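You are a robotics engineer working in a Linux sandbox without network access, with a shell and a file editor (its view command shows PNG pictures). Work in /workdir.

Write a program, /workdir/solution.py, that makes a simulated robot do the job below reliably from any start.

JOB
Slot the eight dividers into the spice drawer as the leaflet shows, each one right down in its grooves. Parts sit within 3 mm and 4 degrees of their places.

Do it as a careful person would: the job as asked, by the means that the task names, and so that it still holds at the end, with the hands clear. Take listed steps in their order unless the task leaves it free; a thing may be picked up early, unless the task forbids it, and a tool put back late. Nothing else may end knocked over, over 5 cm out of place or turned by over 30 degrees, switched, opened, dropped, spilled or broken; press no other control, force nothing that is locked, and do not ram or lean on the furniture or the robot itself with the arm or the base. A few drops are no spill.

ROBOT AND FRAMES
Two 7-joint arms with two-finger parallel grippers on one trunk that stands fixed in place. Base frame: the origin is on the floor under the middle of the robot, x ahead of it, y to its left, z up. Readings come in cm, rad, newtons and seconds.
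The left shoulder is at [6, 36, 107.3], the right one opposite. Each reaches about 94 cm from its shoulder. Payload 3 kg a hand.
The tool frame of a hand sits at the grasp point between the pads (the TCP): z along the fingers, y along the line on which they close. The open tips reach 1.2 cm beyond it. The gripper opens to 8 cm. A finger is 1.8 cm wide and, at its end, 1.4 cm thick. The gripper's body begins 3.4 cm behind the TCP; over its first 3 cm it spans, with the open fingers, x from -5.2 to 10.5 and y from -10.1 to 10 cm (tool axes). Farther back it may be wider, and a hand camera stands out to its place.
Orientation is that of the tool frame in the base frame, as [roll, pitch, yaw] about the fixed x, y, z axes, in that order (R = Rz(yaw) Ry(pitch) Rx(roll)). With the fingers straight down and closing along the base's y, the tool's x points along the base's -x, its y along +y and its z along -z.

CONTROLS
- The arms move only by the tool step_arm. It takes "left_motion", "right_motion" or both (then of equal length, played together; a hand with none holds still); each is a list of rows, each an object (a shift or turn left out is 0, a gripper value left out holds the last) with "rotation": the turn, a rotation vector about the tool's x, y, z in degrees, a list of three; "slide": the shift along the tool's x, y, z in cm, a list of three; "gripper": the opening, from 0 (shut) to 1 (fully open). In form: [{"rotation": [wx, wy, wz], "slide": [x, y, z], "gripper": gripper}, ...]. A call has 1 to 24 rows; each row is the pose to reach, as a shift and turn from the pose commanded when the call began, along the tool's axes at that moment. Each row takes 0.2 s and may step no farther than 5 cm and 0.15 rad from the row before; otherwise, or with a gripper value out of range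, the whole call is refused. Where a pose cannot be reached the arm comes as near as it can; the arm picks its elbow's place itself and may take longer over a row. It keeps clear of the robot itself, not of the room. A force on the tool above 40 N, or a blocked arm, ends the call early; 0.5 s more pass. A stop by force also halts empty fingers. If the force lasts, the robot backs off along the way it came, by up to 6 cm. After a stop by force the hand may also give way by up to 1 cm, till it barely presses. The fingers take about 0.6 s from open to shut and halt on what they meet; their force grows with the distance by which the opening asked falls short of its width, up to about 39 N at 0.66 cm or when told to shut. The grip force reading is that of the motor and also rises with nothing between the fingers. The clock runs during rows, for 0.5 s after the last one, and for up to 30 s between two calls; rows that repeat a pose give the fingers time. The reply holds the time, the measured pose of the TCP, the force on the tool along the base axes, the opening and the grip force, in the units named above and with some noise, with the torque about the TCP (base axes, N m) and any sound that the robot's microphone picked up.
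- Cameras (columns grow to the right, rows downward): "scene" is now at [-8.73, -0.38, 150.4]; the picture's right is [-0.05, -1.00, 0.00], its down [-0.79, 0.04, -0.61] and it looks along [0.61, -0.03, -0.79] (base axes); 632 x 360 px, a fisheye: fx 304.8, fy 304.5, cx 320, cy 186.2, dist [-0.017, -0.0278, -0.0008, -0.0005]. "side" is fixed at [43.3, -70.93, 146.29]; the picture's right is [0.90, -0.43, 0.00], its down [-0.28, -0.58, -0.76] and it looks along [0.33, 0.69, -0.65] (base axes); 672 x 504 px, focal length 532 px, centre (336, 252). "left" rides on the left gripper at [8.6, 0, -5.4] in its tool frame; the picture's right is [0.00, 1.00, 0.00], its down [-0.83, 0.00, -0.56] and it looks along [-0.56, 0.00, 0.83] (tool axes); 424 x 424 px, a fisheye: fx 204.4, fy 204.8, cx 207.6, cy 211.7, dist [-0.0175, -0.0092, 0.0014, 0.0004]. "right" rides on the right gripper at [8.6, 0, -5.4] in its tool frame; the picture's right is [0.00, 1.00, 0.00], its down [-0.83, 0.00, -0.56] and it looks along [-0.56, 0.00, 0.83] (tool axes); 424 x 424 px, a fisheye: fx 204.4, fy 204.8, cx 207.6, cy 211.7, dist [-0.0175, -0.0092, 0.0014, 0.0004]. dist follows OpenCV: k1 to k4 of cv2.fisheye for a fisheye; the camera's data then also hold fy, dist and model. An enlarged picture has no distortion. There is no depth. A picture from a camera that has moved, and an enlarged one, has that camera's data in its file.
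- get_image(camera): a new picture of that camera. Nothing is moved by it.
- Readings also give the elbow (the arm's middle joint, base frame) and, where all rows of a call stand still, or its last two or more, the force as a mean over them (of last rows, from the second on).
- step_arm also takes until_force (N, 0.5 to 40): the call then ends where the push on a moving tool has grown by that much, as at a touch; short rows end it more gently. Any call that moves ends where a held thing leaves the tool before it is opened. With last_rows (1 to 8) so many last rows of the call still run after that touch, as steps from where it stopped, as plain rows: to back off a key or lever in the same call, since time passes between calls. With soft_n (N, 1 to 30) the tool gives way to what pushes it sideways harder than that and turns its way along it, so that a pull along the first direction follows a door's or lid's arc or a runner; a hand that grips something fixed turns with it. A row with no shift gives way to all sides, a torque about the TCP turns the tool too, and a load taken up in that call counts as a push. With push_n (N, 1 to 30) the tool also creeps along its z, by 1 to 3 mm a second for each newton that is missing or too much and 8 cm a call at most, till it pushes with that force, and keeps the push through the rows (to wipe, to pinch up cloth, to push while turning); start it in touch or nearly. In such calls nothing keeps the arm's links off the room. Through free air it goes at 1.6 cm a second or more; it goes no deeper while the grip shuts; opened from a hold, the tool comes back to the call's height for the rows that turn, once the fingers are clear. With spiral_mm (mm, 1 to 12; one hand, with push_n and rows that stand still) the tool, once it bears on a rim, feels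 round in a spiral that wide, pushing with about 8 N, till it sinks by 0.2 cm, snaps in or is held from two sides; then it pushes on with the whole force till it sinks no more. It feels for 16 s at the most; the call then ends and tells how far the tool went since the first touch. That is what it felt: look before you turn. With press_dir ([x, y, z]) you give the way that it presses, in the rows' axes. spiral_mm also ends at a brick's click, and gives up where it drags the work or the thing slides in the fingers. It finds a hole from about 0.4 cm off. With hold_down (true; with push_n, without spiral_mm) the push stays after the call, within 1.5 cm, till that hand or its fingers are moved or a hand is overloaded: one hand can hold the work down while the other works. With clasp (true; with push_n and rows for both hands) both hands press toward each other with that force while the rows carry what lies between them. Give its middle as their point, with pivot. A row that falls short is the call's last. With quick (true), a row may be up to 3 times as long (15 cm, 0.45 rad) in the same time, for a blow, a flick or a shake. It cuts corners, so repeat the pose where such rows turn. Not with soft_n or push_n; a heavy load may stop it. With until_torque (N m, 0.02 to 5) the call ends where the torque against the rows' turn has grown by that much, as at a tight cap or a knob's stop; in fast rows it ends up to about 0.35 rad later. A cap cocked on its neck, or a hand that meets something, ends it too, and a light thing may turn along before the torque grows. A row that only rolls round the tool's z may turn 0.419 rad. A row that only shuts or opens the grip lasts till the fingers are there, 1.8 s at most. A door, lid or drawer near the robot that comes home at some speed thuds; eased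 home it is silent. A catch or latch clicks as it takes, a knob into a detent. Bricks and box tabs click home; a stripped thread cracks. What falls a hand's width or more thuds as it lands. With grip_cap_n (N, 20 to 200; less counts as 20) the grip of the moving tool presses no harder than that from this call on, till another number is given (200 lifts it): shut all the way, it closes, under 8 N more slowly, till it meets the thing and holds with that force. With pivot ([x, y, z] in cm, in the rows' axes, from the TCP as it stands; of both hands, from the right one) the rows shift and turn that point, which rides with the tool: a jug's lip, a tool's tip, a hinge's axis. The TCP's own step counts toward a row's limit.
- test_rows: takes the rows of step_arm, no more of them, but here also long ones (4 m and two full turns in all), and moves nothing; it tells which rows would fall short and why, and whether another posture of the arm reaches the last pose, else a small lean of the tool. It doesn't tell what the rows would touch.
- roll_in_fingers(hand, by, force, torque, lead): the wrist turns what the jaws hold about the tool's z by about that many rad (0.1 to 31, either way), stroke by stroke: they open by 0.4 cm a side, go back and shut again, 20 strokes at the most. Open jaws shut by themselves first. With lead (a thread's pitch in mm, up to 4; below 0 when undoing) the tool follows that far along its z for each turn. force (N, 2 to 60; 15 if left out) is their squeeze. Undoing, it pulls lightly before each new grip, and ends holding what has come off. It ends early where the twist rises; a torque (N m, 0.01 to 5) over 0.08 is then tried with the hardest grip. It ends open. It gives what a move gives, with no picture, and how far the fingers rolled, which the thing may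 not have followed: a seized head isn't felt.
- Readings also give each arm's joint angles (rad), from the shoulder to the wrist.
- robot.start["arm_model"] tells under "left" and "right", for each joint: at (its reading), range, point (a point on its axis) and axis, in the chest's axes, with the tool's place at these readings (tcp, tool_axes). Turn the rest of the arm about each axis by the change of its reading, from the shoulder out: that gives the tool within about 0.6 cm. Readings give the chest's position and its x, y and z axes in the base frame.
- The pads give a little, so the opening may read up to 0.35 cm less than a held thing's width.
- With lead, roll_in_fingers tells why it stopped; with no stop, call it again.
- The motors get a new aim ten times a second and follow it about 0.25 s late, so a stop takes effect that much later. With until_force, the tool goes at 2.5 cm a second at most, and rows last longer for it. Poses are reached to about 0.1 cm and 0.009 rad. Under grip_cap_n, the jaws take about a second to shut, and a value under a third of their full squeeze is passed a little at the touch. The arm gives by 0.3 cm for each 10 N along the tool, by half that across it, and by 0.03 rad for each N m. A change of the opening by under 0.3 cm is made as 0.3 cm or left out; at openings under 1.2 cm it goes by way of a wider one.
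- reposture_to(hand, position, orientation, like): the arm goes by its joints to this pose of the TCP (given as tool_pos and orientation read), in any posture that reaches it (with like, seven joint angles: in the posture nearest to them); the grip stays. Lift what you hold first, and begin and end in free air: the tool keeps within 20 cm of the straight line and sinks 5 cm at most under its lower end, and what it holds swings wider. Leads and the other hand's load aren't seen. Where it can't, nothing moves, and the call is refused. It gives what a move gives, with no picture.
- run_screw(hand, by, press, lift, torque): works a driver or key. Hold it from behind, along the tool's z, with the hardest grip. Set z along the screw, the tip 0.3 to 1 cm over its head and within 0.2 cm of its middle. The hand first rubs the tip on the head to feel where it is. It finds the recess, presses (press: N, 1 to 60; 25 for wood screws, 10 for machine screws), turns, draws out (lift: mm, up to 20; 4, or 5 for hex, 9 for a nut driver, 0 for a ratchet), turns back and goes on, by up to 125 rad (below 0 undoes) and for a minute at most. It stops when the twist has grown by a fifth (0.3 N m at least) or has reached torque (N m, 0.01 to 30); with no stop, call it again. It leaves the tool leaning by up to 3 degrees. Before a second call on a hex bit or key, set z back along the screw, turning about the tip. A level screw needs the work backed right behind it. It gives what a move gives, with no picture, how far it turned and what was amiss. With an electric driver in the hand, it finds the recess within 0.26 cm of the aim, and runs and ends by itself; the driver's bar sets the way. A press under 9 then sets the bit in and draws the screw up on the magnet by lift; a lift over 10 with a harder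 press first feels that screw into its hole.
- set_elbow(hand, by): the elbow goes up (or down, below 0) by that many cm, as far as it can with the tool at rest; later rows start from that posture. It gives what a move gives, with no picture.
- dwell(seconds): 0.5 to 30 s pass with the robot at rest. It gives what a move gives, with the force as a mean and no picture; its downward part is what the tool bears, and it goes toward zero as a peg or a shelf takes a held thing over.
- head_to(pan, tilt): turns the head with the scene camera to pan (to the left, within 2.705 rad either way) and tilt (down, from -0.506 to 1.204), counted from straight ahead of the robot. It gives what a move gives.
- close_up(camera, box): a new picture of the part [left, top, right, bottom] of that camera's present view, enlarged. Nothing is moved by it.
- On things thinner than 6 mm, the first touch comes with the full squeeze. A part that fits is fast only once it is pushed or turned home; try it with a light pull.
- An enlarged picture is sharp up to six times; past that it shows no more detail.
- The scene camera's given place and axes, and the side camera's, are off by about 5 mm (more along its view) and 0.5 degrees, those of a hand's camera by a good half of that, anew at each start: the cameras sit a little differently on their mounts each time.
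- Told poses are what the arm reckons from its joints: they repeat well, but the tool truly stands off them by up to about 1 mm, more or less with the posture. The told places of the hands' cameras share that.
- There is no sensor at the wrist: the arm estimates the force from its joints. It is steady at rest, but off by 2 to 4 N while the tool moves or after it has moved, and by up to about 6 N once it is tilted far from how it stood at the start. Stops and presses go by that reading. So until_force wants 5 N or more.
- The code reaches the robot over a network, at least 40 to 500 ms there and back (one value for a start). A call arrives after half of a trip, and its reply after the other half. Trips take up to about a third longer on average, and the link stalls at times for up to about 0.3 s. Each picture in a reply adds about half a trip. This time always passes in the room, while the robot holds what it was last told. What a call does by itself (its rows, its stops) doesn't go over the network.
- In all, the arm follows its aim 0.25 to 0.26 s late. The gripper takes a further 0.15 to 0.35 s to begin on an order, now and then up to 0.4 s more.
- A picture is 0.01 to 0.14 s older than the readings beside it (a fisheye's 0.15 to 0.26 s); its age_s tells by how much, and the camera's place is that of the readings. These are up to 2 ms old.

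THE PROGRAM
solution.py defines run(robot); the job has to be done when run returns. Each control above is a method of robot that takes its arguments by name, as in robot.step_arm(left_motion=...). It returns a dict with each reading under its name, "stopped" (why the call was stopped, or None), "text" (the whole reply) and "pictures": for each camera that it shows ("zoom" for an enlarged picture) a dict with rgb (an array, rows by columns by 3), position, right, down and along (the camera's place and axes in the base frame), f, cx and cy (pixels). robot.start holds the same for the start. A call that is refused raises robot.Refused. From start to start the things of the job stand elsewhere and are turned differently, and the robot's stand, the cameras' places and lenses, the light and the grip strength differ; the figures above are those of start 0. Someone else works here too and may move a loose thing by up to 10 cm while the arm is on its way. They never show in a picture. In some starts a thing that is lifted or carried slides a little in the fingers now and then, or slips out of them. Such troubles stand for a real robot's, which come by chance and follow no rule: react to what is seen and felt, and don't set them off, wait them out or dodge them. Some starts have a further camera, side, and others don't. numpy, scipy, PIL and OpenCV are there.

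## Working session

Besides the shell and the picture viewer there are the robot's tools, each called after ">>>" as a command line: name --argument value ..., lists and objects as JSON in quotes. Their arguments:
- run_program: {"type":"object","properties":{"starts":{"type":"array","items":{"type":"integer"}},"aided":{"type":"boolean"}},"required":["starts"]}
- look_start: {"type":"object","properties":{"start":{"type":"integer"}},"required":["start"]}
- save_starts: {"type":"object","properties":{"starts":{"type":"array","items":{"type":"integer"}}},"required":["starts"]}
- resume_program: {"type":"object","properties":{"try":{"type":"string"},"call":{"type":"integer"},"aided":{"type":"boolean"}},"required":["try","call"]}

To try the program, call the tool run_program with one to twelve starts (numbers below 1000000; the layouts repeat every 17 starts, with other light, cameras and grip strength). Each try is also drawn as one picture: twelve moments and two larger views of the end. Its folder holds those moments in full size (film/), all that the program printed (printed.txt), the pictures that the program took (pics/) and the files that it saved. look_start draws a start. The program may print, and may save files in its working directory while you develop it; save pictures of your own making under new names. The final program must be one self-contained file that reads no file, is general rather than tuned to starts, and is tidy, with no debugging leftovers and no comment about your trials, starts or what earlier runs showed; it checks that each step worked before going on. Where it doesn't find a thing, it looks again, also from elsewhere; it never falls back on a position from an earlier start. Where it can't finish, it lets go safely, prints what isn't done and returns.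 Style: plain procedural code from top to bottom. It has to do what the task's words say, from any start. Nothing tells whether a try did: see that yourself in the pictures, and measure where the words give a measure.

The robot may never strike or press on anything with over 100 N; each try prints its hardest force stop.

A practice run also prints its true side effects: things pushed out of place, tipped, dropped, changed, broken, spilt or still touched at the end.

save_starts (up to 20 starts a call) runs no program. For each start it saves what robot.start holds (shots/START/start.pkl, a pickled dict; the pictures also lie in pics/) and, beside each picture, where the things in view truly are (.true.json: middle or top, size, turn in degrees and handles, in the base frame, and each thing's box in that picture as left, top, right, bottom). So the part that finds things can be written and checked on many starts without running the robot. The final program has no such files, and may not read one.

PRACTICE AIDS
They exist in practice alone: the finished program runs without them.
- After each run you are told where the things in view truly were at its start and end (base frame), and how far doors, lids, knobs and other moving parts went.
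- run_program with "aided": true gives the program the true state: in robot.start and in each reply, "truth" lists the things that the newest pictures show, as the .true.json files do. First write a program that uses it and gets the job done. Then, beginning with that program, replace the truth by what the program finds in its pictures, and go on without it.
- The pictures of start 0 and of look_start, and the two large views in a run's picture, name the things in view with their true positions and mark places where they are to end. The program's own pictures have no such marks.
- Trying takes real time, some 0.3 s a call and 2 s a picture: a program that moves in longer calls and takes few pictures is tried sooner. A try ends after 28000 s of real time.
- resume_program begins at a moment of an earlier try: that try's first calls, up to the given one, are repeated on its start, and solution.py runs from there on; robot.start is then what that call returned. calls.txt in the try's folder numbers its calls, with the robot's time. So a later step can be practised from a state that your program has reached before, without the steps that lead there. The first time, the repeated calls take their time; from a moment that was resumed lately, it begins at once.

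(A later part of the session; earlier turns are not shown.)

```bash
cd /workdir; ls; cat build.sh; wc -l src/*.py
```

```text
__pycache__
build.sh
dev
pics
runs
shots
solution.py
src
start0
view
#!/bin/bash
# build.sh dev|final
cd /workdir
if [ "$1" = final ]; then cat src/*.py | grep -v '# DBG$' | python3 -c "import sys,re; sys.stdout.write(re.sub(r'\n{4,}','\n\n\n',sys.stdin.read()).rstrip()+'\n')" > solution.py
else cat src/*.py > solution.py; [ -n "$2" ] && cat "$2" >> solution.py; fi
python3 -m py_compile solution.py && wc -l solution.py
  116 src/10_head.py
   86 src/20_shapes.py
  249 src/30_see.py
  119 src/40_robot.py
  101 src/50_plan.py
  196 src/60_job.py
  867 total
```

```bash
cd /workdir; cat src/10_head.py src/20_shapes.py
```

```text
"""Slot the eight dividers into the spice drawer as its leaflet shows.

The drawer, the two stands and the dividers are found by fitting their shapes to the edges in the pictures.
The drawer is drawn into reach, the dividers go in in the leaflet's order (long, cross, short), each is
checked in its place, and the drawer is slid back. Lengths are in cm, poses are 4 x 4 matrices in the base frame.
"""
import itertools

import cv2
import numpy as np
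from numpy.linalg import inv, norm
from scipy.ndimage import gaussian_filter1d, maximum_filter1d
from scipy.spatial.transform import Rotation

# The furniture and the parts. The drawer's frame lies on the table under the middle of its inside, with x to the
# right as seen from its front. A divider's frame lies in the middle of its top edge, with x along it.
TABLE = 74.0
FLOOR, RIM, PANEL, BASE = 0.8, 6.0, 6.8, 0.9
HALF_WIDE, HALF_DEEP = 17.0, 11.6
COLUMNS, ROWS = 5.6 * np.arange(-2, 3), np.array([-3.8, 3.8])
HEIGHT, THICK, GROOVE, CHAMFER, CORNER = 5.0, 0.6, 0.66, 0.15, 0.2
TOP = FLOOR + HEIGHT
LENGTH = {"long": 33.9, "cross": 23.1, "short": 9.3}
SLOTS = {"long": COLUMNS, "cross": ROWS, "short": np.array([3.1])}
LANES = (-6.75, -2.25, 2.25, 6.75)

# The leaflet: kind, place and heading in the drawer of each divider, step by step.
LEAFLET = ([("long", 0.0, y, 0) for y in ROWS]
           + [("cross", COLUMNS[i], 0.0, 90) for i in (0, 1, 2, 4)]
           + [("short", COLUMNS[3], 6.9, -90), ("short", COLUMNS[3], -6.9, 90)])

# Where a divider may be held, counted from its middle toward the hand's camera, with the drawback of each spot,
# and how far under its top edge the grasp point lies.
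HOLDS = {"long": ((2.8, 0), (8.4, 0.5), (-2.8, 0.5), (14, 5)), "cross": ((2.2, 0), (5.7, 0.5), (7.5, 1.2), (9.5, 2.5)),
         "short": ((0, 0), (2.6, 1))}
BITE = 0.9
WORTH = 3

# The robot. SIDE is +1 for the left arm, and DOWN is the tool with its fingers down and its camera toward -x.
SIDE = {"left": 1, "right": -1}
DOWN = np.diag([-1.0, 1.0, -1.0, 1.0])

# What the faces are made of, and their tones (log brightness, warmth, greenness) when upright and when level.
WOOD, FELT, GREEN, BAMBOO, DARK, STEEL, SHADE, DESK, HAND, SLOT = range(10)
TONE = np.array([[[4.42, 0.79, 0.03], [4.88, 0.65, 0.07]], [[4.30, 0.03, 0.03]] * 2, [[4.30, 0.44, 0.30]] * 2,
                 [[4.45, 0.78, 0.14], [5.10, 0.57, 0.125]], [[3.90, 0.60, -0.02], [4.25, 0.56, -0.02]],
                 [[4.90, 0.10, 0.03]] * 2, [[3.70, 0.70, 0.02]] * 2, [[4.75, 0.65, 0.04]] * 2, [[5.0, 0.0, 0.0]] * 2,
                 [[3.90, 0.78, 0.14]] * 2])
TONE_SPREAD = np.array([0.3, 0.12, 0.04])
TO_TONE = np.array([[1 / 3, 1.0, -0.5], [1 / 3, 0.0, 1.0], [1 / 3, -1.0, -0.5]])

# How far a fit may move a thing along and about its own axes (cm, rad), as standard deviations.
ON_TABLE = np.array([3.0, 3.0, 0.08, 0.002, 0.002, 0.2])
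ROUGHLY_ON_TABLE = np.array([3.0, 3.0, 0.3, 0.006, 0.006, 0.2])
IN_LANE = np.array([0.5, 0.05, 0.03, 0.01, 0.002, 0.005])
IN_FINGERS = np.array([1.0, 0.1, 0.3, 0.001, 0.05, 0.005])
CAMERA_PLAY = np.array([0.3, 0.3, 0.3, 0.006, 0.006, 0.006])
import pickle  # DBG
LOG, KEPT = open('log.txt', 'w'), []  # DBG
def log(*a): print(*a, file=LOG, flush=True)  # DBG
def say(p): return '(%.2f %.2f %.2f | %.2f %.2f %.2f)' % (*p[:3, 3], *Rotation.from_matrix(p[:3, :3]).as_euler('xyz', degrees=True)[::-1])  # DBG
def keep(pic): KEPT.append(pic); pic['n'] = len(KEPT) - 1  # DBG
def note(name, **what):  # DBG
    light = lambda p: {k: (v.astype(np.uint8) if k == 'rgb' else v) for k, v in p.items()}  # DBG
    what['pics'] = [light(p) for p in what.get('pics', [])]  # DBG
    pickle.dump(what, open('n%03d_%s.pkl' % (len(KEPT), name), 'wb'))  # DBG


# ---------------------------------------------------------------- poses

def frame(x=0.0, y=0.0, z=0.0, yaw=0.0, pitch=0.0, roll=0.0):
    """The pose at this place, turned by these angles in degrees."""
    pose = np.eye(4)
    pose[:3, :3] = Rotation.from_euler("xyz", [roll, pitch, yaw], degrees=True).as_matrix()
    pose[:3, 3] = x, y, z
    return pose


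def nudge(step):
    """The pose given by a shift and a rotation vector."""
    pose = np.eye(4)
    pose[:3, :3] = Rotation.from_rotvec(step[3:]).as_matrix()
    pose[:3, 3] = step[:3]
    return pose


def step_between(start, end):
    """The shift and rotation vector, along the first pose's axes, that lead to the second."""
    change = inv(start) @ end
    return np.append(change[:3, 3], Rotation.from_matrix(change[:3, :3]).as_rotvec())


def place(pose, points):
    return np.asarray(points, float) @ pose[:3, :3].T + pose[:3, 3]


def raised(pose, by):
    return frame(z=by) @ pose


def yaw_of(pose):
    return np.degrees(np.arctan2(pose[1, 0], pose[0, 0]))


def levelled(pose, z=TABLE):
    return frame(pose[0, 3], pose[1, 3], z, yaw_of(pose))


def wrapped(angle):
    return (angle + 180) % 360 - 180


def unit(vectors):
    return vectors / np.maximum(norm(vectors, axis=-1, keepdims=True), 1e-9)


# ---------------------------------------------------------------- shapes

def board(axis, along, across, height, stuff, chamfers=(0, 0, 0, 0), ends=None):
    """An upright convex board that runs along x (axis 0) or y; its chamfers go round from the first low corner."""
    (a, b), (near, far), (low, high), c = sorted(along), sorted(across), height, chamfers
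    ring = [(a, low + c[0]), (a + c[0], low), (b - c[1], low), (b, low + c[1]),
            (b, high - c[2]), (b - c[2], high), (a + c[3], high), (a, high - c[3])]
    ring = np.array([p for p, q in zip(ring, ring[1:] + ring[:1]) if p != q], float)
    order = [axis, 1 - axis, 2]
    front, back = (np.insert(ring, 1, side, axis=1)[:, order] for side in (near, far))
    run = unit(np.roll(ring, -1, 0) - ring)
    normals = np.vstack([np.column_stack([run[:, 1], 0 * run[:, 0], -run[:, 0]]), [[0, -1, 0], [0, 1, 0]]])[:, order]
    planes = np.column_stack([normals, np.append((normals[:-2] * front).sum(1), [-near, far])])
    pairs = (front, np.roll(front, -1, 0)), (back, np.roll(back, -1, 0)), (front, back)
    faces = np.where(abs(normals[:, axis]) > 0.9, stuff if ends is None else ends, stuff)
    return np.resize(planes, (10, 4)), np.resize(faces, 10), np.concatenate([np.stack(p, 1) for p in pairs])


def thing(kind, boards, pose=None):
    """A rigid thing made of boards; its pose is None as long as it has not been found."""
    planes, faces, edges = zip(*boards)
    corners = np.concatenate(edges).reshape(-1, 3)
    return {"kind": kind, "pose": pose, "planes": np.array(planes, np.float32), "faces": np.array(faces),
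            "edges": np.concatenate(edges), "low": corners.min(0), "high": corners.max(0)}


def pieces(half, gaps):
    """The stretches that are left of a length when grooves are cut at these places."""
    return list(zip([-half, *(gaps + GROOVE / 2)], [*(gaps - GROOVE / 2), half]))


def make_drawer():
    boards = [board(0, (-HALF_WIDE, HALF_WIDE), (-HALF_DEEP, HALF_DEEP), (0, FLOOR), FELT),
              board(0, (-18.8, 18.8), (-13.99, -12.4), (0, PANEL), WOOD),
              board(0, (-18.8, 18.8), (-14.0, -13.99), (0, PANEL), GREEN),
              board(0, (-5.95, 5.95), (-16.2, -15.5), (3.35, 4.05), STEEL)]
    walls = (0, HALF_WIDE, HALF_DEEP, COLUMNS), (1, HALF_DEEP - 0.4, HALF_WIDE, ROWS)
    for side, (axis, half, out, grooves) in itertools.product((-1, 1), walls):
        boards.append(board(axis, (-half - 0.8, half + 0.8), (side * out, side * (out + 0.8)), (0, RIM), WOOD))
        boards.append(board(axis, (1 - half, half - 1), (side * out, side * (out - 0.004)), (0, RIM - 0.01), SHADE))
        boards += [board(axis, piece, (side * out, side * (out - 0.4)), (FLOOR, RIM), WOOD,
                         (0, 0, CHAMFER, CHAMFER), SHADE) for piece in pieces(half, grooves)]
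    return thing("drawer", boards)


def make_divider(kind):
    across, boards = (-THICK / 2, THICK / 2), []
    for i, piece in enumerate(pieces(LENGTH[kind] / 2, SLOTS[kind])):
        first, last = CORNER * (i == 0), CORNER * (i == len(SLOTS[kind]))
        chamfers = (first, last, last or CHAMFER, first or CHAMFER)
        chamfers = chamfers if kind == "long" else chamfers[::-1]
        boards.append(board(0, piece, across, (-HEIGHT, 0), BAMBOO, chamfers, SLOT if kind == "long" else None))
    bridge = (-HEIGHT, -HEIGHT / 2) if kind == "long" else (-HEIGHT / 2, 0)
    boards += [board(0, (x - GROOVE / 2, x + GROOVE / 2), across, bridge, BAMBOO) for x in SLOTS[kind]]
    return thing(kind, boards)


def make_stand(blocks):
    boards = [board(0, (-8.95, 8.95), (-11, 11), (0, BASE), DARK)]
    for x, y, side in itertools.product(LANES, blocks, (-1, 1)):
        boards.append(board(1, (y - 1.1, y + 1.1), (x + side * 0.36, x + side * 1.26), (BASE, 2.5), DARK))
    return thing("stand", boards)


def make_hand(pose, opening):
    """A generous outline of the gripper: what lies behind it in a picture is not used."""
    boards = [board(0, (-2.6, 2.6), (-10.3, 10.3), (-12, -3.2), HAND)]
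    for side in (-1, 1):
        inner = side * opening / 2
        boards.append(board(0, (-1.15, 1.15), (inner, inner + side * 1.9), (-1.2, 1.5), HAND))
        boards.append(board(0, (-1.3, 1.3), (inner + side * 0.5, inner + side * 3.1), (-3.3, -0.3), HAND))
    return thing("hand", boards, pose)


def corners_of(item, pose=None):
    """The eight corners of the box round a thing."""
    return place(item["pose"] if pose is None else pose, list(itertools.product(*zip(item["low"], item["high"]))))


def move_together(group, pose):
    """Gives the first thing of the group this pose and takes the others along."""
    change = pose @ inv(group[0]["pose"])
    for item in group:
        item["pose"] = change @ item["pose"]
```

```bash
cd /workdir; cat src/30_see.py
```

```text
# ---------------------------------------------------------------- seeing

def project(pic, points):
    """Columns and rows at which these points show in a picture."""
    x, y, z = np.moveaxis((points - pic["eye"][:3, 3]) @ pic["eye"][:3, :3], -1, 0)
    scale = 1 / np.maximum(z, 1e-3)
    if pic.get("model") == "fisheye":
        off = np.hypot(x, y) + 1e-9
        angle = np.arctan2(off, z)
        scale = angle * np.polyval([*pic["dist"][::-1], 1], angle ** 2) / off
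    return np.stack([pic["f"] * x * scale + pic["cx"], pic.get("fy", pic["f"]) * y * scale + pic["cy"]], -1)


def in_view(pic, points):
    pixels = project(pic, points)
    ahead = unit(points - pic["eye"][:3, 3]) @ pic["eye"][:3, 2] > (0.56 if pic.get("model") == "fisheye" else 0.3)
    return ahead & (pixels > 3).all(-1) & (pixels < np.array(pic["rgb"].shape[1::-1]) - 4).all(-1)


def colours(pic, pixels):
    pixels = pixels.astype(np.float32)
    return cv2.remap(pic["rgb"], pixels[..., 0], pixels[..., 1], cv2.INTER_LINEAR, borderMode=cv2.BORDER_REPLICATE)


def cast(things, eye, rays):
    """Distance, stuff and normal of what each ray from the eye meets first, the table top included."""
    stuff, normal = np.full(len(rays), DESK), np.tile([0.0, 0.0, 1.0], (len(rays), 1))
    with np.errstate(divide="ignore", invalid="ignore"):
        depth = np.where(rays[:, 2] < -1e-3, (TABLE - eye[2]) / rays[:, 2], 1e3)
        for item in things:
            origin = place(inv(item["pose"]), eye).astype(np.float32)
            local = (rays @ item["pose"][:3, :3]).astype(np.float32)
            low, high = (item["low"] - origin) / local, (item["high"] - origin) / local
            near = np.flatnonzero(np.minimum(low, high).max(1) < np.minimum(np.maximum(low, high).min(1), depth))
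            normals = item["planes"][..., :3].transpose(1, 0, 2)
            facing = normals @ local[near].T
            reach = (item["planes"][..., 3].T - normals @ origin)[..., None] / facing
            entries = np.where(facing < 0, reach, -np.inf)
            entry = entries.max(0)
            entry[(entry < 0) | (entry >= np.where(facing >= 0, reach, np.inf).min(0))] = np.inf
            ray = np.flatnonzero(entry.min(0) < depth[near])
            first = entry[:, ray].argmin(0)
            face = entries[:, first, ray].argmax(0)
            depth[near[ray]], stuff[near[ray]] = entry[first, ray], item["faces"][first, face]
            normal[near[ray]] = normals[face, first] @ item["pose"][:3, :3].T
    return depth, stuff, normal


def tone_of(stuff, normal):
    return TONE[stuff, (normal[:, 2] > 0.85).astype(int)] / TONE_SPREAD


def outline(pic, group, scene):
    """Points on those edges of the group that the picture should show, with the change of tone across each."""
    eye = pic["eye"][:3, 3]
    edges = np.concatenate([place(item["pose"], item["edges"]) for item in group])
    run, sight = edges[:, 1] - edges[:, 0], edges.mean(1) - eye
    span = norm(np.cross(run, sight), axis=1) / (sight ** 2).sum(1) * pic["f"]
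    count = np.where(span > 2.5, np.minimum(np.ceil(span / 6), 5 * norm(run, axis=1) + 3), 0).astype(int)
    edge = np.repeat(np.arange(len(edges)), count)
    share = (np.concatenate([np.arange(n) for n in count]) + 0.5) / count[edge]
    points = edges[edge, 0] + share[:, None] * run[edge]
    keep = np.intersect1d(np.flatnonzero(in_view(pic, points)), np.unique(points.round(2), True, axis=0)[1])
    points, along, keep_first = points[keep], unit(run[edge[keep]]), keep
    across, distance = unit(np.cross(along, points - eye)), norm(points - eye, axis=1)
    pixel = project(pic, points)
    lengthwise = unit(project(pic, points + 0.01 * along) - pixel)
    crosswise = (project(pic, points + 0.01 * across) - pixel) / 0.01
    crosswise -= lengthwise * (crosswise * lengthwise).sum(1, keepdims=True)
    size = 1 / np.maximum(norm(crosswise, axis=1), 1e-3)
    hits = [cast(scene + pic["hands"], eye, unit(points + by * size[:, None] * across - eye))
            for by in (-0.02, 0.02, -1.5, 1.5)]
    gap = np.minimum(hits[0][0], hits[1][0]) - distance
    keep = abs(gap) < 0.05
    for depth, stuff, _ in hits[2:]:
        keep &= (stuff != HAND) | (depth > distance)
    for (depth, stuff, normal), (other_depth, other_stuff, other_normal) in (hits[:2], hits[2:]):
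        keep &= (stuff != other_stuff) | ((normal * other_normal).sum(1) < 0.9) | (abs(depth - other_depth) > 1)
    marks = {"point": points, "across": across, "size": size, "pixel": pixel, "lengthwise": lengthwise,
             "crosswise": unit(crosswise), "change": tone_of(*hits[3][1:]) - tone_of(*hits[2][1:]),
             "worth": np.where(norm(run[edge[keep_first]], axis=1) < 0.7, WORTH, 1), "either": (hits[2][1] == BAMBOO) & (hits[3][1] == BAMBOO)}
    return {name: values[keep] for name, values in marks.items()}


def scan(pic, marks, reach):
    """Across each edge point, every half pixel: the slope of the colour, and its part that is as expected."""
    steps = np.arange(-2 * reach, 2 * reach + 1) / 2
    line = marks["pixel"][:, None] + steps[:, None] * marks["crosswise"][:, None]
    strip = np.mean([colours(pic, line + by * marks["lengthwise"][:, None]) for by in range(-2, 3)], axis=0)
    slope = 2 * gaussian_filter1d(strip, 1.6, axis=1, order=1, mode="nearest")
    tones = slope / (gaussian_filter1d(strip, 2, axis=1, mode="nearest") + 8) @ TO_TONE / TONE_SPREAD
    expected = (tones * unit(marks["change"])[:, None]).sum(2)
    return steps, norm(slope, axis=2), np.where(marks["either"][:, None], abs(tones[..., 0]), expected)


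def find_edges(pic, marks, reach):
    """Adds to the marks how far off (cm) the nearest fitting edge in the picture lies, and how much it counts."""
    steps, slope, expected = scan(pic, marks, reach + 2)
    clear = norm(marks["change"], axis=1)
    peak = (slope >= np.roll(slope, 1, 1)) & (slope > np.roll(slope, -1, 1)) & (abs(steps) <= reach) & (slope > 2.5)
    peak &= (expected > 0.04) | (clear[:, None] < 1.2)
    merit = peak * np.minimum(slope, 25) * np.exp(-1.5 * (steps / reach) ** 2)
    best = merit.argmax(1).clip(1, len(steps) - 2)
    before, at, after = (slope[np.arange(len(best)), best + by] for by in (-1, 0, 1))
    marks["off"] = (steps[best] + 0.25 * (before - after) / np.minimum(before - 2 * at + after, -1e-6)) * marks["size"]
    marks["weight"] = peak.any(1) * np.minimum(at / 12, 1) * np.clip(clear, 0.5, 1)
    return marks


def leverage(marks, pose):
    """How far each edge point moves across its edge for a shift along, or a turn about, the axes of a pose."""
    turning = np.cross(marks["point"] - pose[:3, 3], marks["across"])
    return np.hstack([marks["across"] @ pose[:3, :3], turning @ pose[:3, :3]])


def outlines(pics, group, scene):
    pairs = [(pic, outline(pic, group, scene)) for pic in pics]
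    return [(pic, marks) for pic, marks in pairs if len(marks["size"])]


def sweep(pics, group, scene, ranges, slack=0.0):
    """Moves the group, within these ranges along and about its axes, to where most of its edges are met."""
    free = np.flatnonzero(ranges)
    ticks = np.array(list(itertools.product(np.linspace(-1, 1, 17), repeat=len(free))), np.float32)
    grid, votes = ticks * np.asarray(ranges, np.float32)[free], np.zeros(len(ticks))
    for pic, marks in outlines(pics, group, scene):
        lever = (leverage(marks, group[0]["pose"])[:, free] / marks["size"][:, None]).astype(np.float32)
        farthest = abs(lever) @ grid[-1]
        reach = int(min(farthest.max(), 160)) + 6
        steps, _, expected = scan(pic, marks, reach)
        weights = norm(marks["change"], axis=1).clip(0, 2) * marks["worth"]
        for row, arm, blur, weight in zip(expected, lever, farthest / 16 + slack / marks["size"], weights):
            row = gaussian_filter1d(maximum_filter1d(np.tanh(row / 0.3).clip(-0.2, 1), 1 + 2 * int(blur)), 1 + blur)
            votes += weight * np.interp(grid @ arm, steps, row - row.mean(), 0, 0)
    step = np.zeros(6)
    step[free] = grid[np.argmax(votes - 0.01 * np.ptp(votes) * (ticks ** 2).sum(1))]
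    move_together(group, group[0]["pose"] @ nudge(step))


def solve(lever, off, spread, weight, strayed, play):
    """The step that best removes the offsets, heeding no outliers, for a thing that has strayed from its anchor."""
    lever, off, step = lever / spread[:, None], off / spread, np.zeros(len(play))
    for width in (6, 3, 2, 1.5, 1.5):
        trust = weight / (1 + ((off - lever @ step) / width) ** 2) / 6
        step = np.linalg.solve(lever.T * trust @ lever + np.diag(play ** -2.0),
                               lever.T * trust @ off - strayed / play ** 2)
    return step


def joined(all_marks):
    """Offsets, their spreads and their weights, of several pictures in one row."""
    off, size, weight = (np.concatenate([m[name] for m in all_marks]) for name in ("off", "size", "weight"))
    return off, np.hypot(0.5 * size, 0.008), weight


def support(pics, group, scene):
    """The share of the group's clear edges that the pictures show just where they are expected."""
    met = clear = 0
    for pic, marks in outlines(pics, group, scene):
        marks = find_edges(pic, marks, 2)
        counts = norm(marks["change"], axis=1) > 1.5
        met += (counts & (marks["weight"] > 0) & (abs(marks["off"]) < np.hypot(marks["size"], 0.02))).sum()
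        clear += counts.sum()
    return met / (clear + 5)


def fit(pics, group, scene, play, anchor=None, reaches=(5, 3, 2, 2)):
    """Moves the group onto the edges in the pictures, staying near the anchor pose; returns its support."""
    anchor = group[0]["pose"] if anchor is None else anchor
    for reach in reaches:
        found = [find_edges(pic, marks, reach) for pic, marks in outlines(pics, group, scene)]
        if not found:
            return 0.0
        pose = group[0]["pose"]
        lever = np.vstack([leverage(marks, pose) for marks in found])
        move_together(group, pose @ nudge(solve(lever, *joined(found), step_between(anchor, pose), play)))
    return support(pics, group, scene)


def fit_held(pics, part, scene):
    """Moves a divider onto its edges in the pictures of the hand that holds it; returns its support."""
    group, tried = [{"pose": pics[0]["tool"], "edges": np.zeros((0, 2, 3))}, part], []
    sweep(pics, group, scene, (0, 0.35, 0, 0, 0, 0.012))
    expected = group[0]["pose"]
    for sweeps in ((), ((0.4, 0.2, 0.03),), ((1.4, 0.8, 0.14), (0.4, 0.2, 0.03))):
        move_together(group, expected)
        for along, up, pitch in sweeps:
            sweep(pics, group, scene, (along, 0, up, 0, pitch, 0))
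        share = fit(pics, group, scene, IN_FINGERS)
        found = [find_edges(pic, marks, 4) for pic, marks in outlines(pics, group, scene)]
        off, spread, weight = joined(found)
        worth = np.concatenate([m["worth"] for m in found])
        tried.append(((worth * weight * np.exp(-0.5 * (off / spread / np.sqrt(worth)) ** 2)).sum() / worth.sum(), part["pose"]))
    share, part["pose"] = max(tried, key=lambda trial: trial[0])
    return share


def plan_grid(x_range, y_range, z, cell):
    x, y = np.meshgrid(np.arange(*x_range, cell), np.arange(*y_range, cell), indexing="ij")
    return np.dstack([x, y, np.full(x.shape, z)])


def plan_tones(pic, grid):
    """The tones that the picture shows at the points of a grid."""
    return np.log(colours(pic, project(pic, grid)) + 8) @ TO_TONE / TONE_SPREAD


def candidates(pic, group, middle, within, yaws):
    """The likeliest poses of a group near a spot on the table, by matching how it would look from above."""
    cell, half, z, eye = 0.5, norm(group[0]["high"][:2]) + 2, TABLE + TOP, pic["eye"][:3, 3]
    centre = middle - (middle - eye[:2]) * TOP / 2 / (eye[2] - TABLE)
    grid, patch = (plan_grid(*(centre + np.array([[-size], [size]])).T, z, cell) for size in (half + within, half))
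    seen = cv2.GaussianBlur(plan_tones(pic, grid).astype(np.float32), (0, 0), 1.0)
    rays, found = unit(patch.reshape(-1, 3) - eye), []
    for yaw in yaws:
        move_together(group, frame(*middle, TABLE, yaw))
        _, stuff, normal = cast(group, eye, rays)
        model = cv2.GaussianBlur(tone_of(stuff, normal).reshape(patch.shape).astype(np.float32), (0, 0), 1.0)
        mask = cv2.dilate((stuff != DESK).reshape(patch.shape[:2]).astype(np.float32), np.ones((7, 7)))
        likeness = np.nan_to_num(cv2.matchTemplate(seen, model, cv2.TM_CCOEFF_NORMED, mask=mask), posinf=0)
        _, score, _, (col, row) = cv2.minMaxLoc(likeness)
        found.append((score, frame(*(middle + grid[row, col, :2] - patch[0, 0, :2]), TABLE, yaw)))
    return sorted(found, key=lambda pair: -pair[0])


def search(pic, group, others, spots, within):
    """Looks for a group round these spots, apart from the others, and leaves it at the best pose; returns its support."""
    found = [candidates(pic, group, np.array(spot), within, range(0, 360, 10))[0] for spot in spots]
    _, rough = max(found, key=lambda pair: pair[0] - any(norm((pair[1] - o["pose"])[:2, 3]) < 8 for o in others))
    tried = []
    for score, pose in candidates(pic, group, rough[:2, 3], 4, range(0, 360, 6))[:4]:
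        move_together(group, pose)
        sweep([pic], group, group + others, (2, 2, 0, 0, 0, 0.08))
        tried.append((fit([pic], group, group + others, ROUGHLY_ON_TABLE), score, group[0]["pose"]))
    share, _, pose = max(tried, key=lambda trial: trial[0] + trial[1])
    move_together(group, pose)
    return share


def table_edge(pic, before):
    """Where along x the table's front edge runs: the strongest step from the floor's tone to a warmer one."""
    x, y = pic["eye"][:2, 3]
    grid = plan_grid((x - 16, before), (y - 15, y + 15), TABLE, 0.25)
    tones = np.where(in_view(pic, grid)[..., None], plan_tones(pic, grid), np.nan)
    slope = gaussian_filter1d(tones, 2, axis=0, order=1, mode="nearest")
    step = np.median(np.nan_to_num(slope[..., 1]), axis=1)
    return grid[step.argmax(), 0, 0], step.max()
```

```bash
cd /workdir; cat src/40_robot.py src/50_plan.py
```

```text
# ---------------------------------------------------------------- the robot

class Trouble(Exception):
    """A step did not go as planned."""


def pose_in(reading, hand):
    roll, pitch, yaw = np.degrees(reading[hand + "_orientation"])
    return frame(*reading[hand + "_tool_pos"], yaw, pitch, roll)


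def tool(job, hand):
    return pose_in(job["now"], hand)


def opening(job, hand):
    return job["now"][hand + "_gripper_width"]


def twist(job, hand, poses):
    """The tool's heading in degrees, and how far that lies from the middle of the range of the last joint."""
    out = poses[..., :2, 3] - job["shoulder"][hand][:2]
    middle = np.degrees(np.arctan2(out[..., 1], out[..., 0])) - 45 * SIDE[hand]
    off = wrapped(np.degrees(np.arctan2(-poses[..., 0, 1], poses[..., 1, 1])) - middle)
    return middle + off, off


def margin(job, hand, poses):
    """How much nearer than its utmost reach the arm has these tool poses, in cm."""
    back = poses[..., :3, 3] - 20.7 * poses[..., :3, 2] - job["shoulder"][hand]
    along = (back * poses[..., :3, 2]).sum(-1)
    spare = 71.9 - np.hypot(along, np.sqrt((back ** 2).sum(-1) - along ** 2) - 8.8)
    return np.minimum(spare, (156 - abs(twist(job, hand, poses)[1])) / 3)


def rows_to(job, hand, goal, pace):
    """Rows along the straight way to a pose, eased at both ends and turning the way that the wrist allows."""
    start = tool(job, hand)
    turn = twist(job, hand, goal)[0] - twist(job, hand, start)[0]
    rest = step_between(start, frame(yaw=-turn) @ goal)[3:]
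    shift = goal[:3, 3] - start[:3, 3]
    count = int(np.ceil(1.5 * max(norm(shift) / pace, (abs(np.radians(turn)) + norm(rest)) / 0.14, 0.1)))
    rows = []
    for t in np.arange(1, min(count, 22) + 1) / count:
        t = t * t * (3 - 2 * t)
        pose = frame(yaw=t * turn) @ start @ nudge(np.append([0, 0, 0], t * rest))
        pose[:3, 3] = start[:3, 3] + t * shift
        step = step_between(start, pose)
        rows.append({"slide": step[:3].tolist(), "rotation": np.degrees(step[3:]).tolist()})
    return rows, count <= 22


def move(job, hand, goal, pace=4.8, grip=None, rest=0, **limits):
    """Takes the tool to a pose, at most so many cm a row; tells whether it went all the way without a stop."""
    for _ in range(5):
        rows, last = rows_to(job, hand, goal, pace)
        rows += rows[-1:] * (rest * last)
        if grip is not None:
            rows[0] = dict(rows[0], gripper=grip)
        job["now"] = job["robot"].step_arm(**{hand + "_motion": rows}, **limits)
        log('  move', hand, say(goal @ DOWN), 'err', np.round(step_between(goal, tool(job, hand)) * [1, 1, 1, 100, 100, 100], 2), job['now'][hand + '_force'], job['now'][hand + '_moment'], opening(job, hand), job['now'][hand + '_finger_force'], job['now']['stopped'], job['now']['text'][-200:] if 'thud' in job['now']['text'] or 'sound' in job['now']['text'] else '')  # DBG
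        if job["now"]["stopped"] or last:
            break
    return not job["now"]["stopped"]


def go(job, hand, goal, **how):
    """A move through free air, which must arrive."""
    free = move(job, hand, goal, **how)
    off = step_between(goal, tool(job, hand))
    if not free or norm(off[:3]) > 1 or norm(off[3:]) > 0.05:
        raise Trouble(f"the {hand} hand did not get where it was sent")


def settle(job, hand, goal):
    """Corrects the tool's pose until its readings agree closely with the goal."""
    for _ in range(4):
        off = step_between(goal, tool(job, hand))
        if norm(off[:2]) < 0.04 and abs(off[2]) < 0.08 and norm(off[3:]) < 0.0035:
            break
        go(job, hand, goal)


def set_grip(job, hand, width):
    job["now"] = job["robot"].step_arm(**{hand + "_motion": [{"gripper": width / 8}]})
    log('  grip', hand, opening(job, hand), job['now'][hand + '_finger_force'], job['now'][hand + '_force'], job['now']['stopped'])  # DBG


def park(job, hand):
    """Takes a hand up and aside, out of the head's sight line and of the other arm's way."""
    here, aside = tool(job, hand), frame(52, 46 * SIDE[hand], 108) @ DOWN
    if norm(here[:3, 3] - aside[:3, 3]) > 2:
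        if here[2, 3] < TABLE + 14:
            go(job, hand, raised(here, TABLE + 16 - here[2, 3]))
        go(job, hand, aside)


def picture(job, camera, within=None, points=None):
    """A new picture: the camera's whole view, or the part of an earlier one round these points, enlarged."""
    if within is None:
        reply = job["robot"].get_image(camera=camera)
        pic = dict(reply["pictures"][camera])
        pic['truth'] = reply.get('truth')  # DBG
    else:
        pixels, size = project(within, points), np.array(within["rgb"].shape[1::-1])
        half = np.clip(np.ptp(pixels, axis=0) / 2, size[0] / 12, size / 2)
        middle = np.clip((pixels.min(0) + pixels.max(0)) / 2, half, size - half)
        box = np.append(middle - half, middle + half).astype(int).tolist()
        pic = dict(job["robot"].close_up(camera=camera, box=box)["pictures"]["zoom"])
    pic["rgb"], pic["eye"] = np.asarray(pic["rgb"], np.float32), np.eye(4)
    pic["eye"][:3] = np.column_stack([pic[name] for name in ("right", "down", "along", "position")])
    pic["hands"] = [make_hand(tool(job, hand), opening(job, hand)) for hand in SIDE]
    if camera in SIDE:
        pic["tool"] = tool(job, camera)
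        pic["eye"] = pic["tool"] @ job["mount"][camera] @ inv(pic["tool"]) @ pic["eye"]
    keep(pic)  # DBG
    return pic


# ---------------------------------------------------------------- planning

def seat(drawer_pose, slot):
    """The pose of the divider that stands right down in this place of the leaflet."""
    _, x, y, heading = slot
    return drawer_pose @ frame(x, y, TOP, heading)


def seats(drawer_pose, slot):
    """The ways round in which a divider fits its place."""
    return [seat(drawer_pose, slot) @ frame(yaw=turn) for turn in ((0,) if slot[0] == "short" else (0, 180))]


def grips(kind):
    """Tool poses on a divider's top edge that leave the fingers room in the drawer, and how awkward each is."""
    poses, costs = [], []
    for (back, cost), heading, lean in itertools.product(HOLDS[kind], (0, 180), (0, 7, -7, 14, -14)):
        pose = frame(yaw=heading) @ frame(-back, 0, -BITE, pitch=-lean) @ DOWN
        if min(abs(pose[0, 3] - SLOTS[kind])) > 1.5:
            poses.append(pose)
            costs.append(cost + abs(lean) / 7)
    return np.array(poses), np.array(costs)


def ease_of(job, hand, poses):
    """How well the arm reaches these poses and the places right above them."""
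    spare = np.minimum(margin(job, hand, poses), margin(job, hand, raised(poses, 10)))
    return np.where(spare < 0.7, spare - 100, np.minimum(spare, 2.5) * 2 + np.minimum(spare, 5) / 2)


def best_ways(job, part, slot, drawer_poses):
    """For each pose of the drawer: the ease of the best way to take a divider to its place, and all the ways."""
    poses, costs = grips(part["kind"])
    ways, ease = [], []
    for hand in SIDE:
        taking = ease_of(job, hand, part["pose"] @ poses)
        for goal in seats(np.eye(4), slot):
            ease.append(np.minimum(taking, ease_of(job, hand, drawer_poses[:, None] @ (goal @ poses))) - costs)
            ways += [(hand, grip, goal) for grip in poses]
    ease = np.hstack(ease)
    return ease.max(1), [ways[i] for i in ease.argmax(1)]


def gap(item, poses, others):
    """The least distance, seen from above, between a thing at each of these poses and the other things."""
    own = poses[:, None, :2, :3] @ corners_of(item, np.eye(4))[..., None]
    own = own[..., 0] + poses[:, None, :2, 3]
    least = np.full(len(poses), np.inf)
    for other in others:
        axes = np.concatenate([poses[:, :2, :2], np.broadcast_to(other["pose"][:2, :2], (len(poses), 2, 2))], axis=2)
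        mine, theirs = own @ axes, corners_of(other)[:, :2] @ axes
        apart = np.maximum(mine.min(1) - theirs.max(1), theirs.min(1) - mine.max(1))
        least = np.minimum(least, apart.max(1))
    return least


def standing(job):
    """All that is known to stand on the table beside the drawer."""
    return [item for group in job["stands"] for item in group]


def drawer_spot(job, slots):
    """The pose to which the drawer can be slid and at which these places are easiest to reach."""
    drawer = job["drawer"][0]
    start = levelled(drawer["pose"])
    shifts = np.array(list(itertools.product(np.arange(-24, 1, 1.5), range(-10, 11, 2), range(-30, 31, 5))))
    clear, rear = min(gap(drawer, start[None], standing(job))[0], 1.2) - 0.01, corners_of(drawer, start)[:, 0].max()
    for share in (1, 0.25, 0.5, 0.75, 1):
        poses = np.array([frame(x, y) @ start @ frame(yaw=turn) for x, y, turn in share * shifts])
        ahead = poses[:, 0] @ np.column_stack([corners_of(drawer, np.eye(4)), np.ones(8)]).T
        rests = poses[:, 0] @ np.array([[x, y, 0, 1] for x in (-12, 12) for y in (-10, 10)]).T
        fine = (gap(drawer, poses, standing(job)) >= clear) & (ahead.max(1) <= rear + 0.01)
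        fine &= (rests.min(1) >= job["edge"]) | ~shifts.any(1)
        shifts, poses = shifts[fine], poses[fine]
    ease = []
    for slot in slots:
        parts = [item for item in standing(job) if item["kind"] == slot[0]]
        ease.append(np.max([best_ways(job, part, slot, poses)[0] for part in parts], axis=0))
    merit = np.min(ease, axis=0) + np.mean(ease, axis=0) - abs(shifts) @ [0.03, 0.06, 0.04]
    log('spot', shifts[merit.argmax()], np.round(np.array(ease)[:, merit.argmax()], 1), len(shifts))  # DBG
    return poses[merit.argmax()]


def wall_grip(job, goal):
    """The hand, and its pose on a wall of the drawer, with which the drawer is best slid to a pose."""
    walls = [(x, -12.6, 0, 2.8) for x in (-14.2, -8.4, 8.4, 14.2)]
    walls += [(x, 11.8, 0, 1.2) for x in (-14.2, -8.4, -2.8, 2.8, 8.4, 14.2)]
    walls += [(x, y, 90, 1.2) for x in (-17.2, 17.2) for y in (-7.6, 0, 7.6)]
    ends, options = np.array([levelled(job["drawer"][0]["pose"]), goal]), []
    for hand, (x, y, heading, width), turn, lean in itertools.product(SIDE, walls, (0, 180), (0, 8, -8)):
        grip = frame(x, y, RIM - 0.5, heading + turn) @ frame(pitch=-lean) @ DOWN
        fingers = thing("fingers", [board(0, (-1, 1), (-width / 2 - 3, width / 2 + 3), (0, 1), HAND)])
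        if gap(fingers, ends @ grip, standing(job)).min() > 0.3 and np.ptp(twist(job, hand, ends @ grip)[0]) < 120:
            ease = ease_of(job, hand, ends @ grip).min() - abs(lean) / 4 - 0.3 * np.hypot(x, y + 2) + 0.5 * width
            options.append((ease, hand, grip, width))
    ease, hand, grip, width = max(options, key=lambda option: option[0], default=(-100, None, None, None))
    if ease < -50:
        raise Trouble("the drawer is out of reach")
    return hand, grip, width
```

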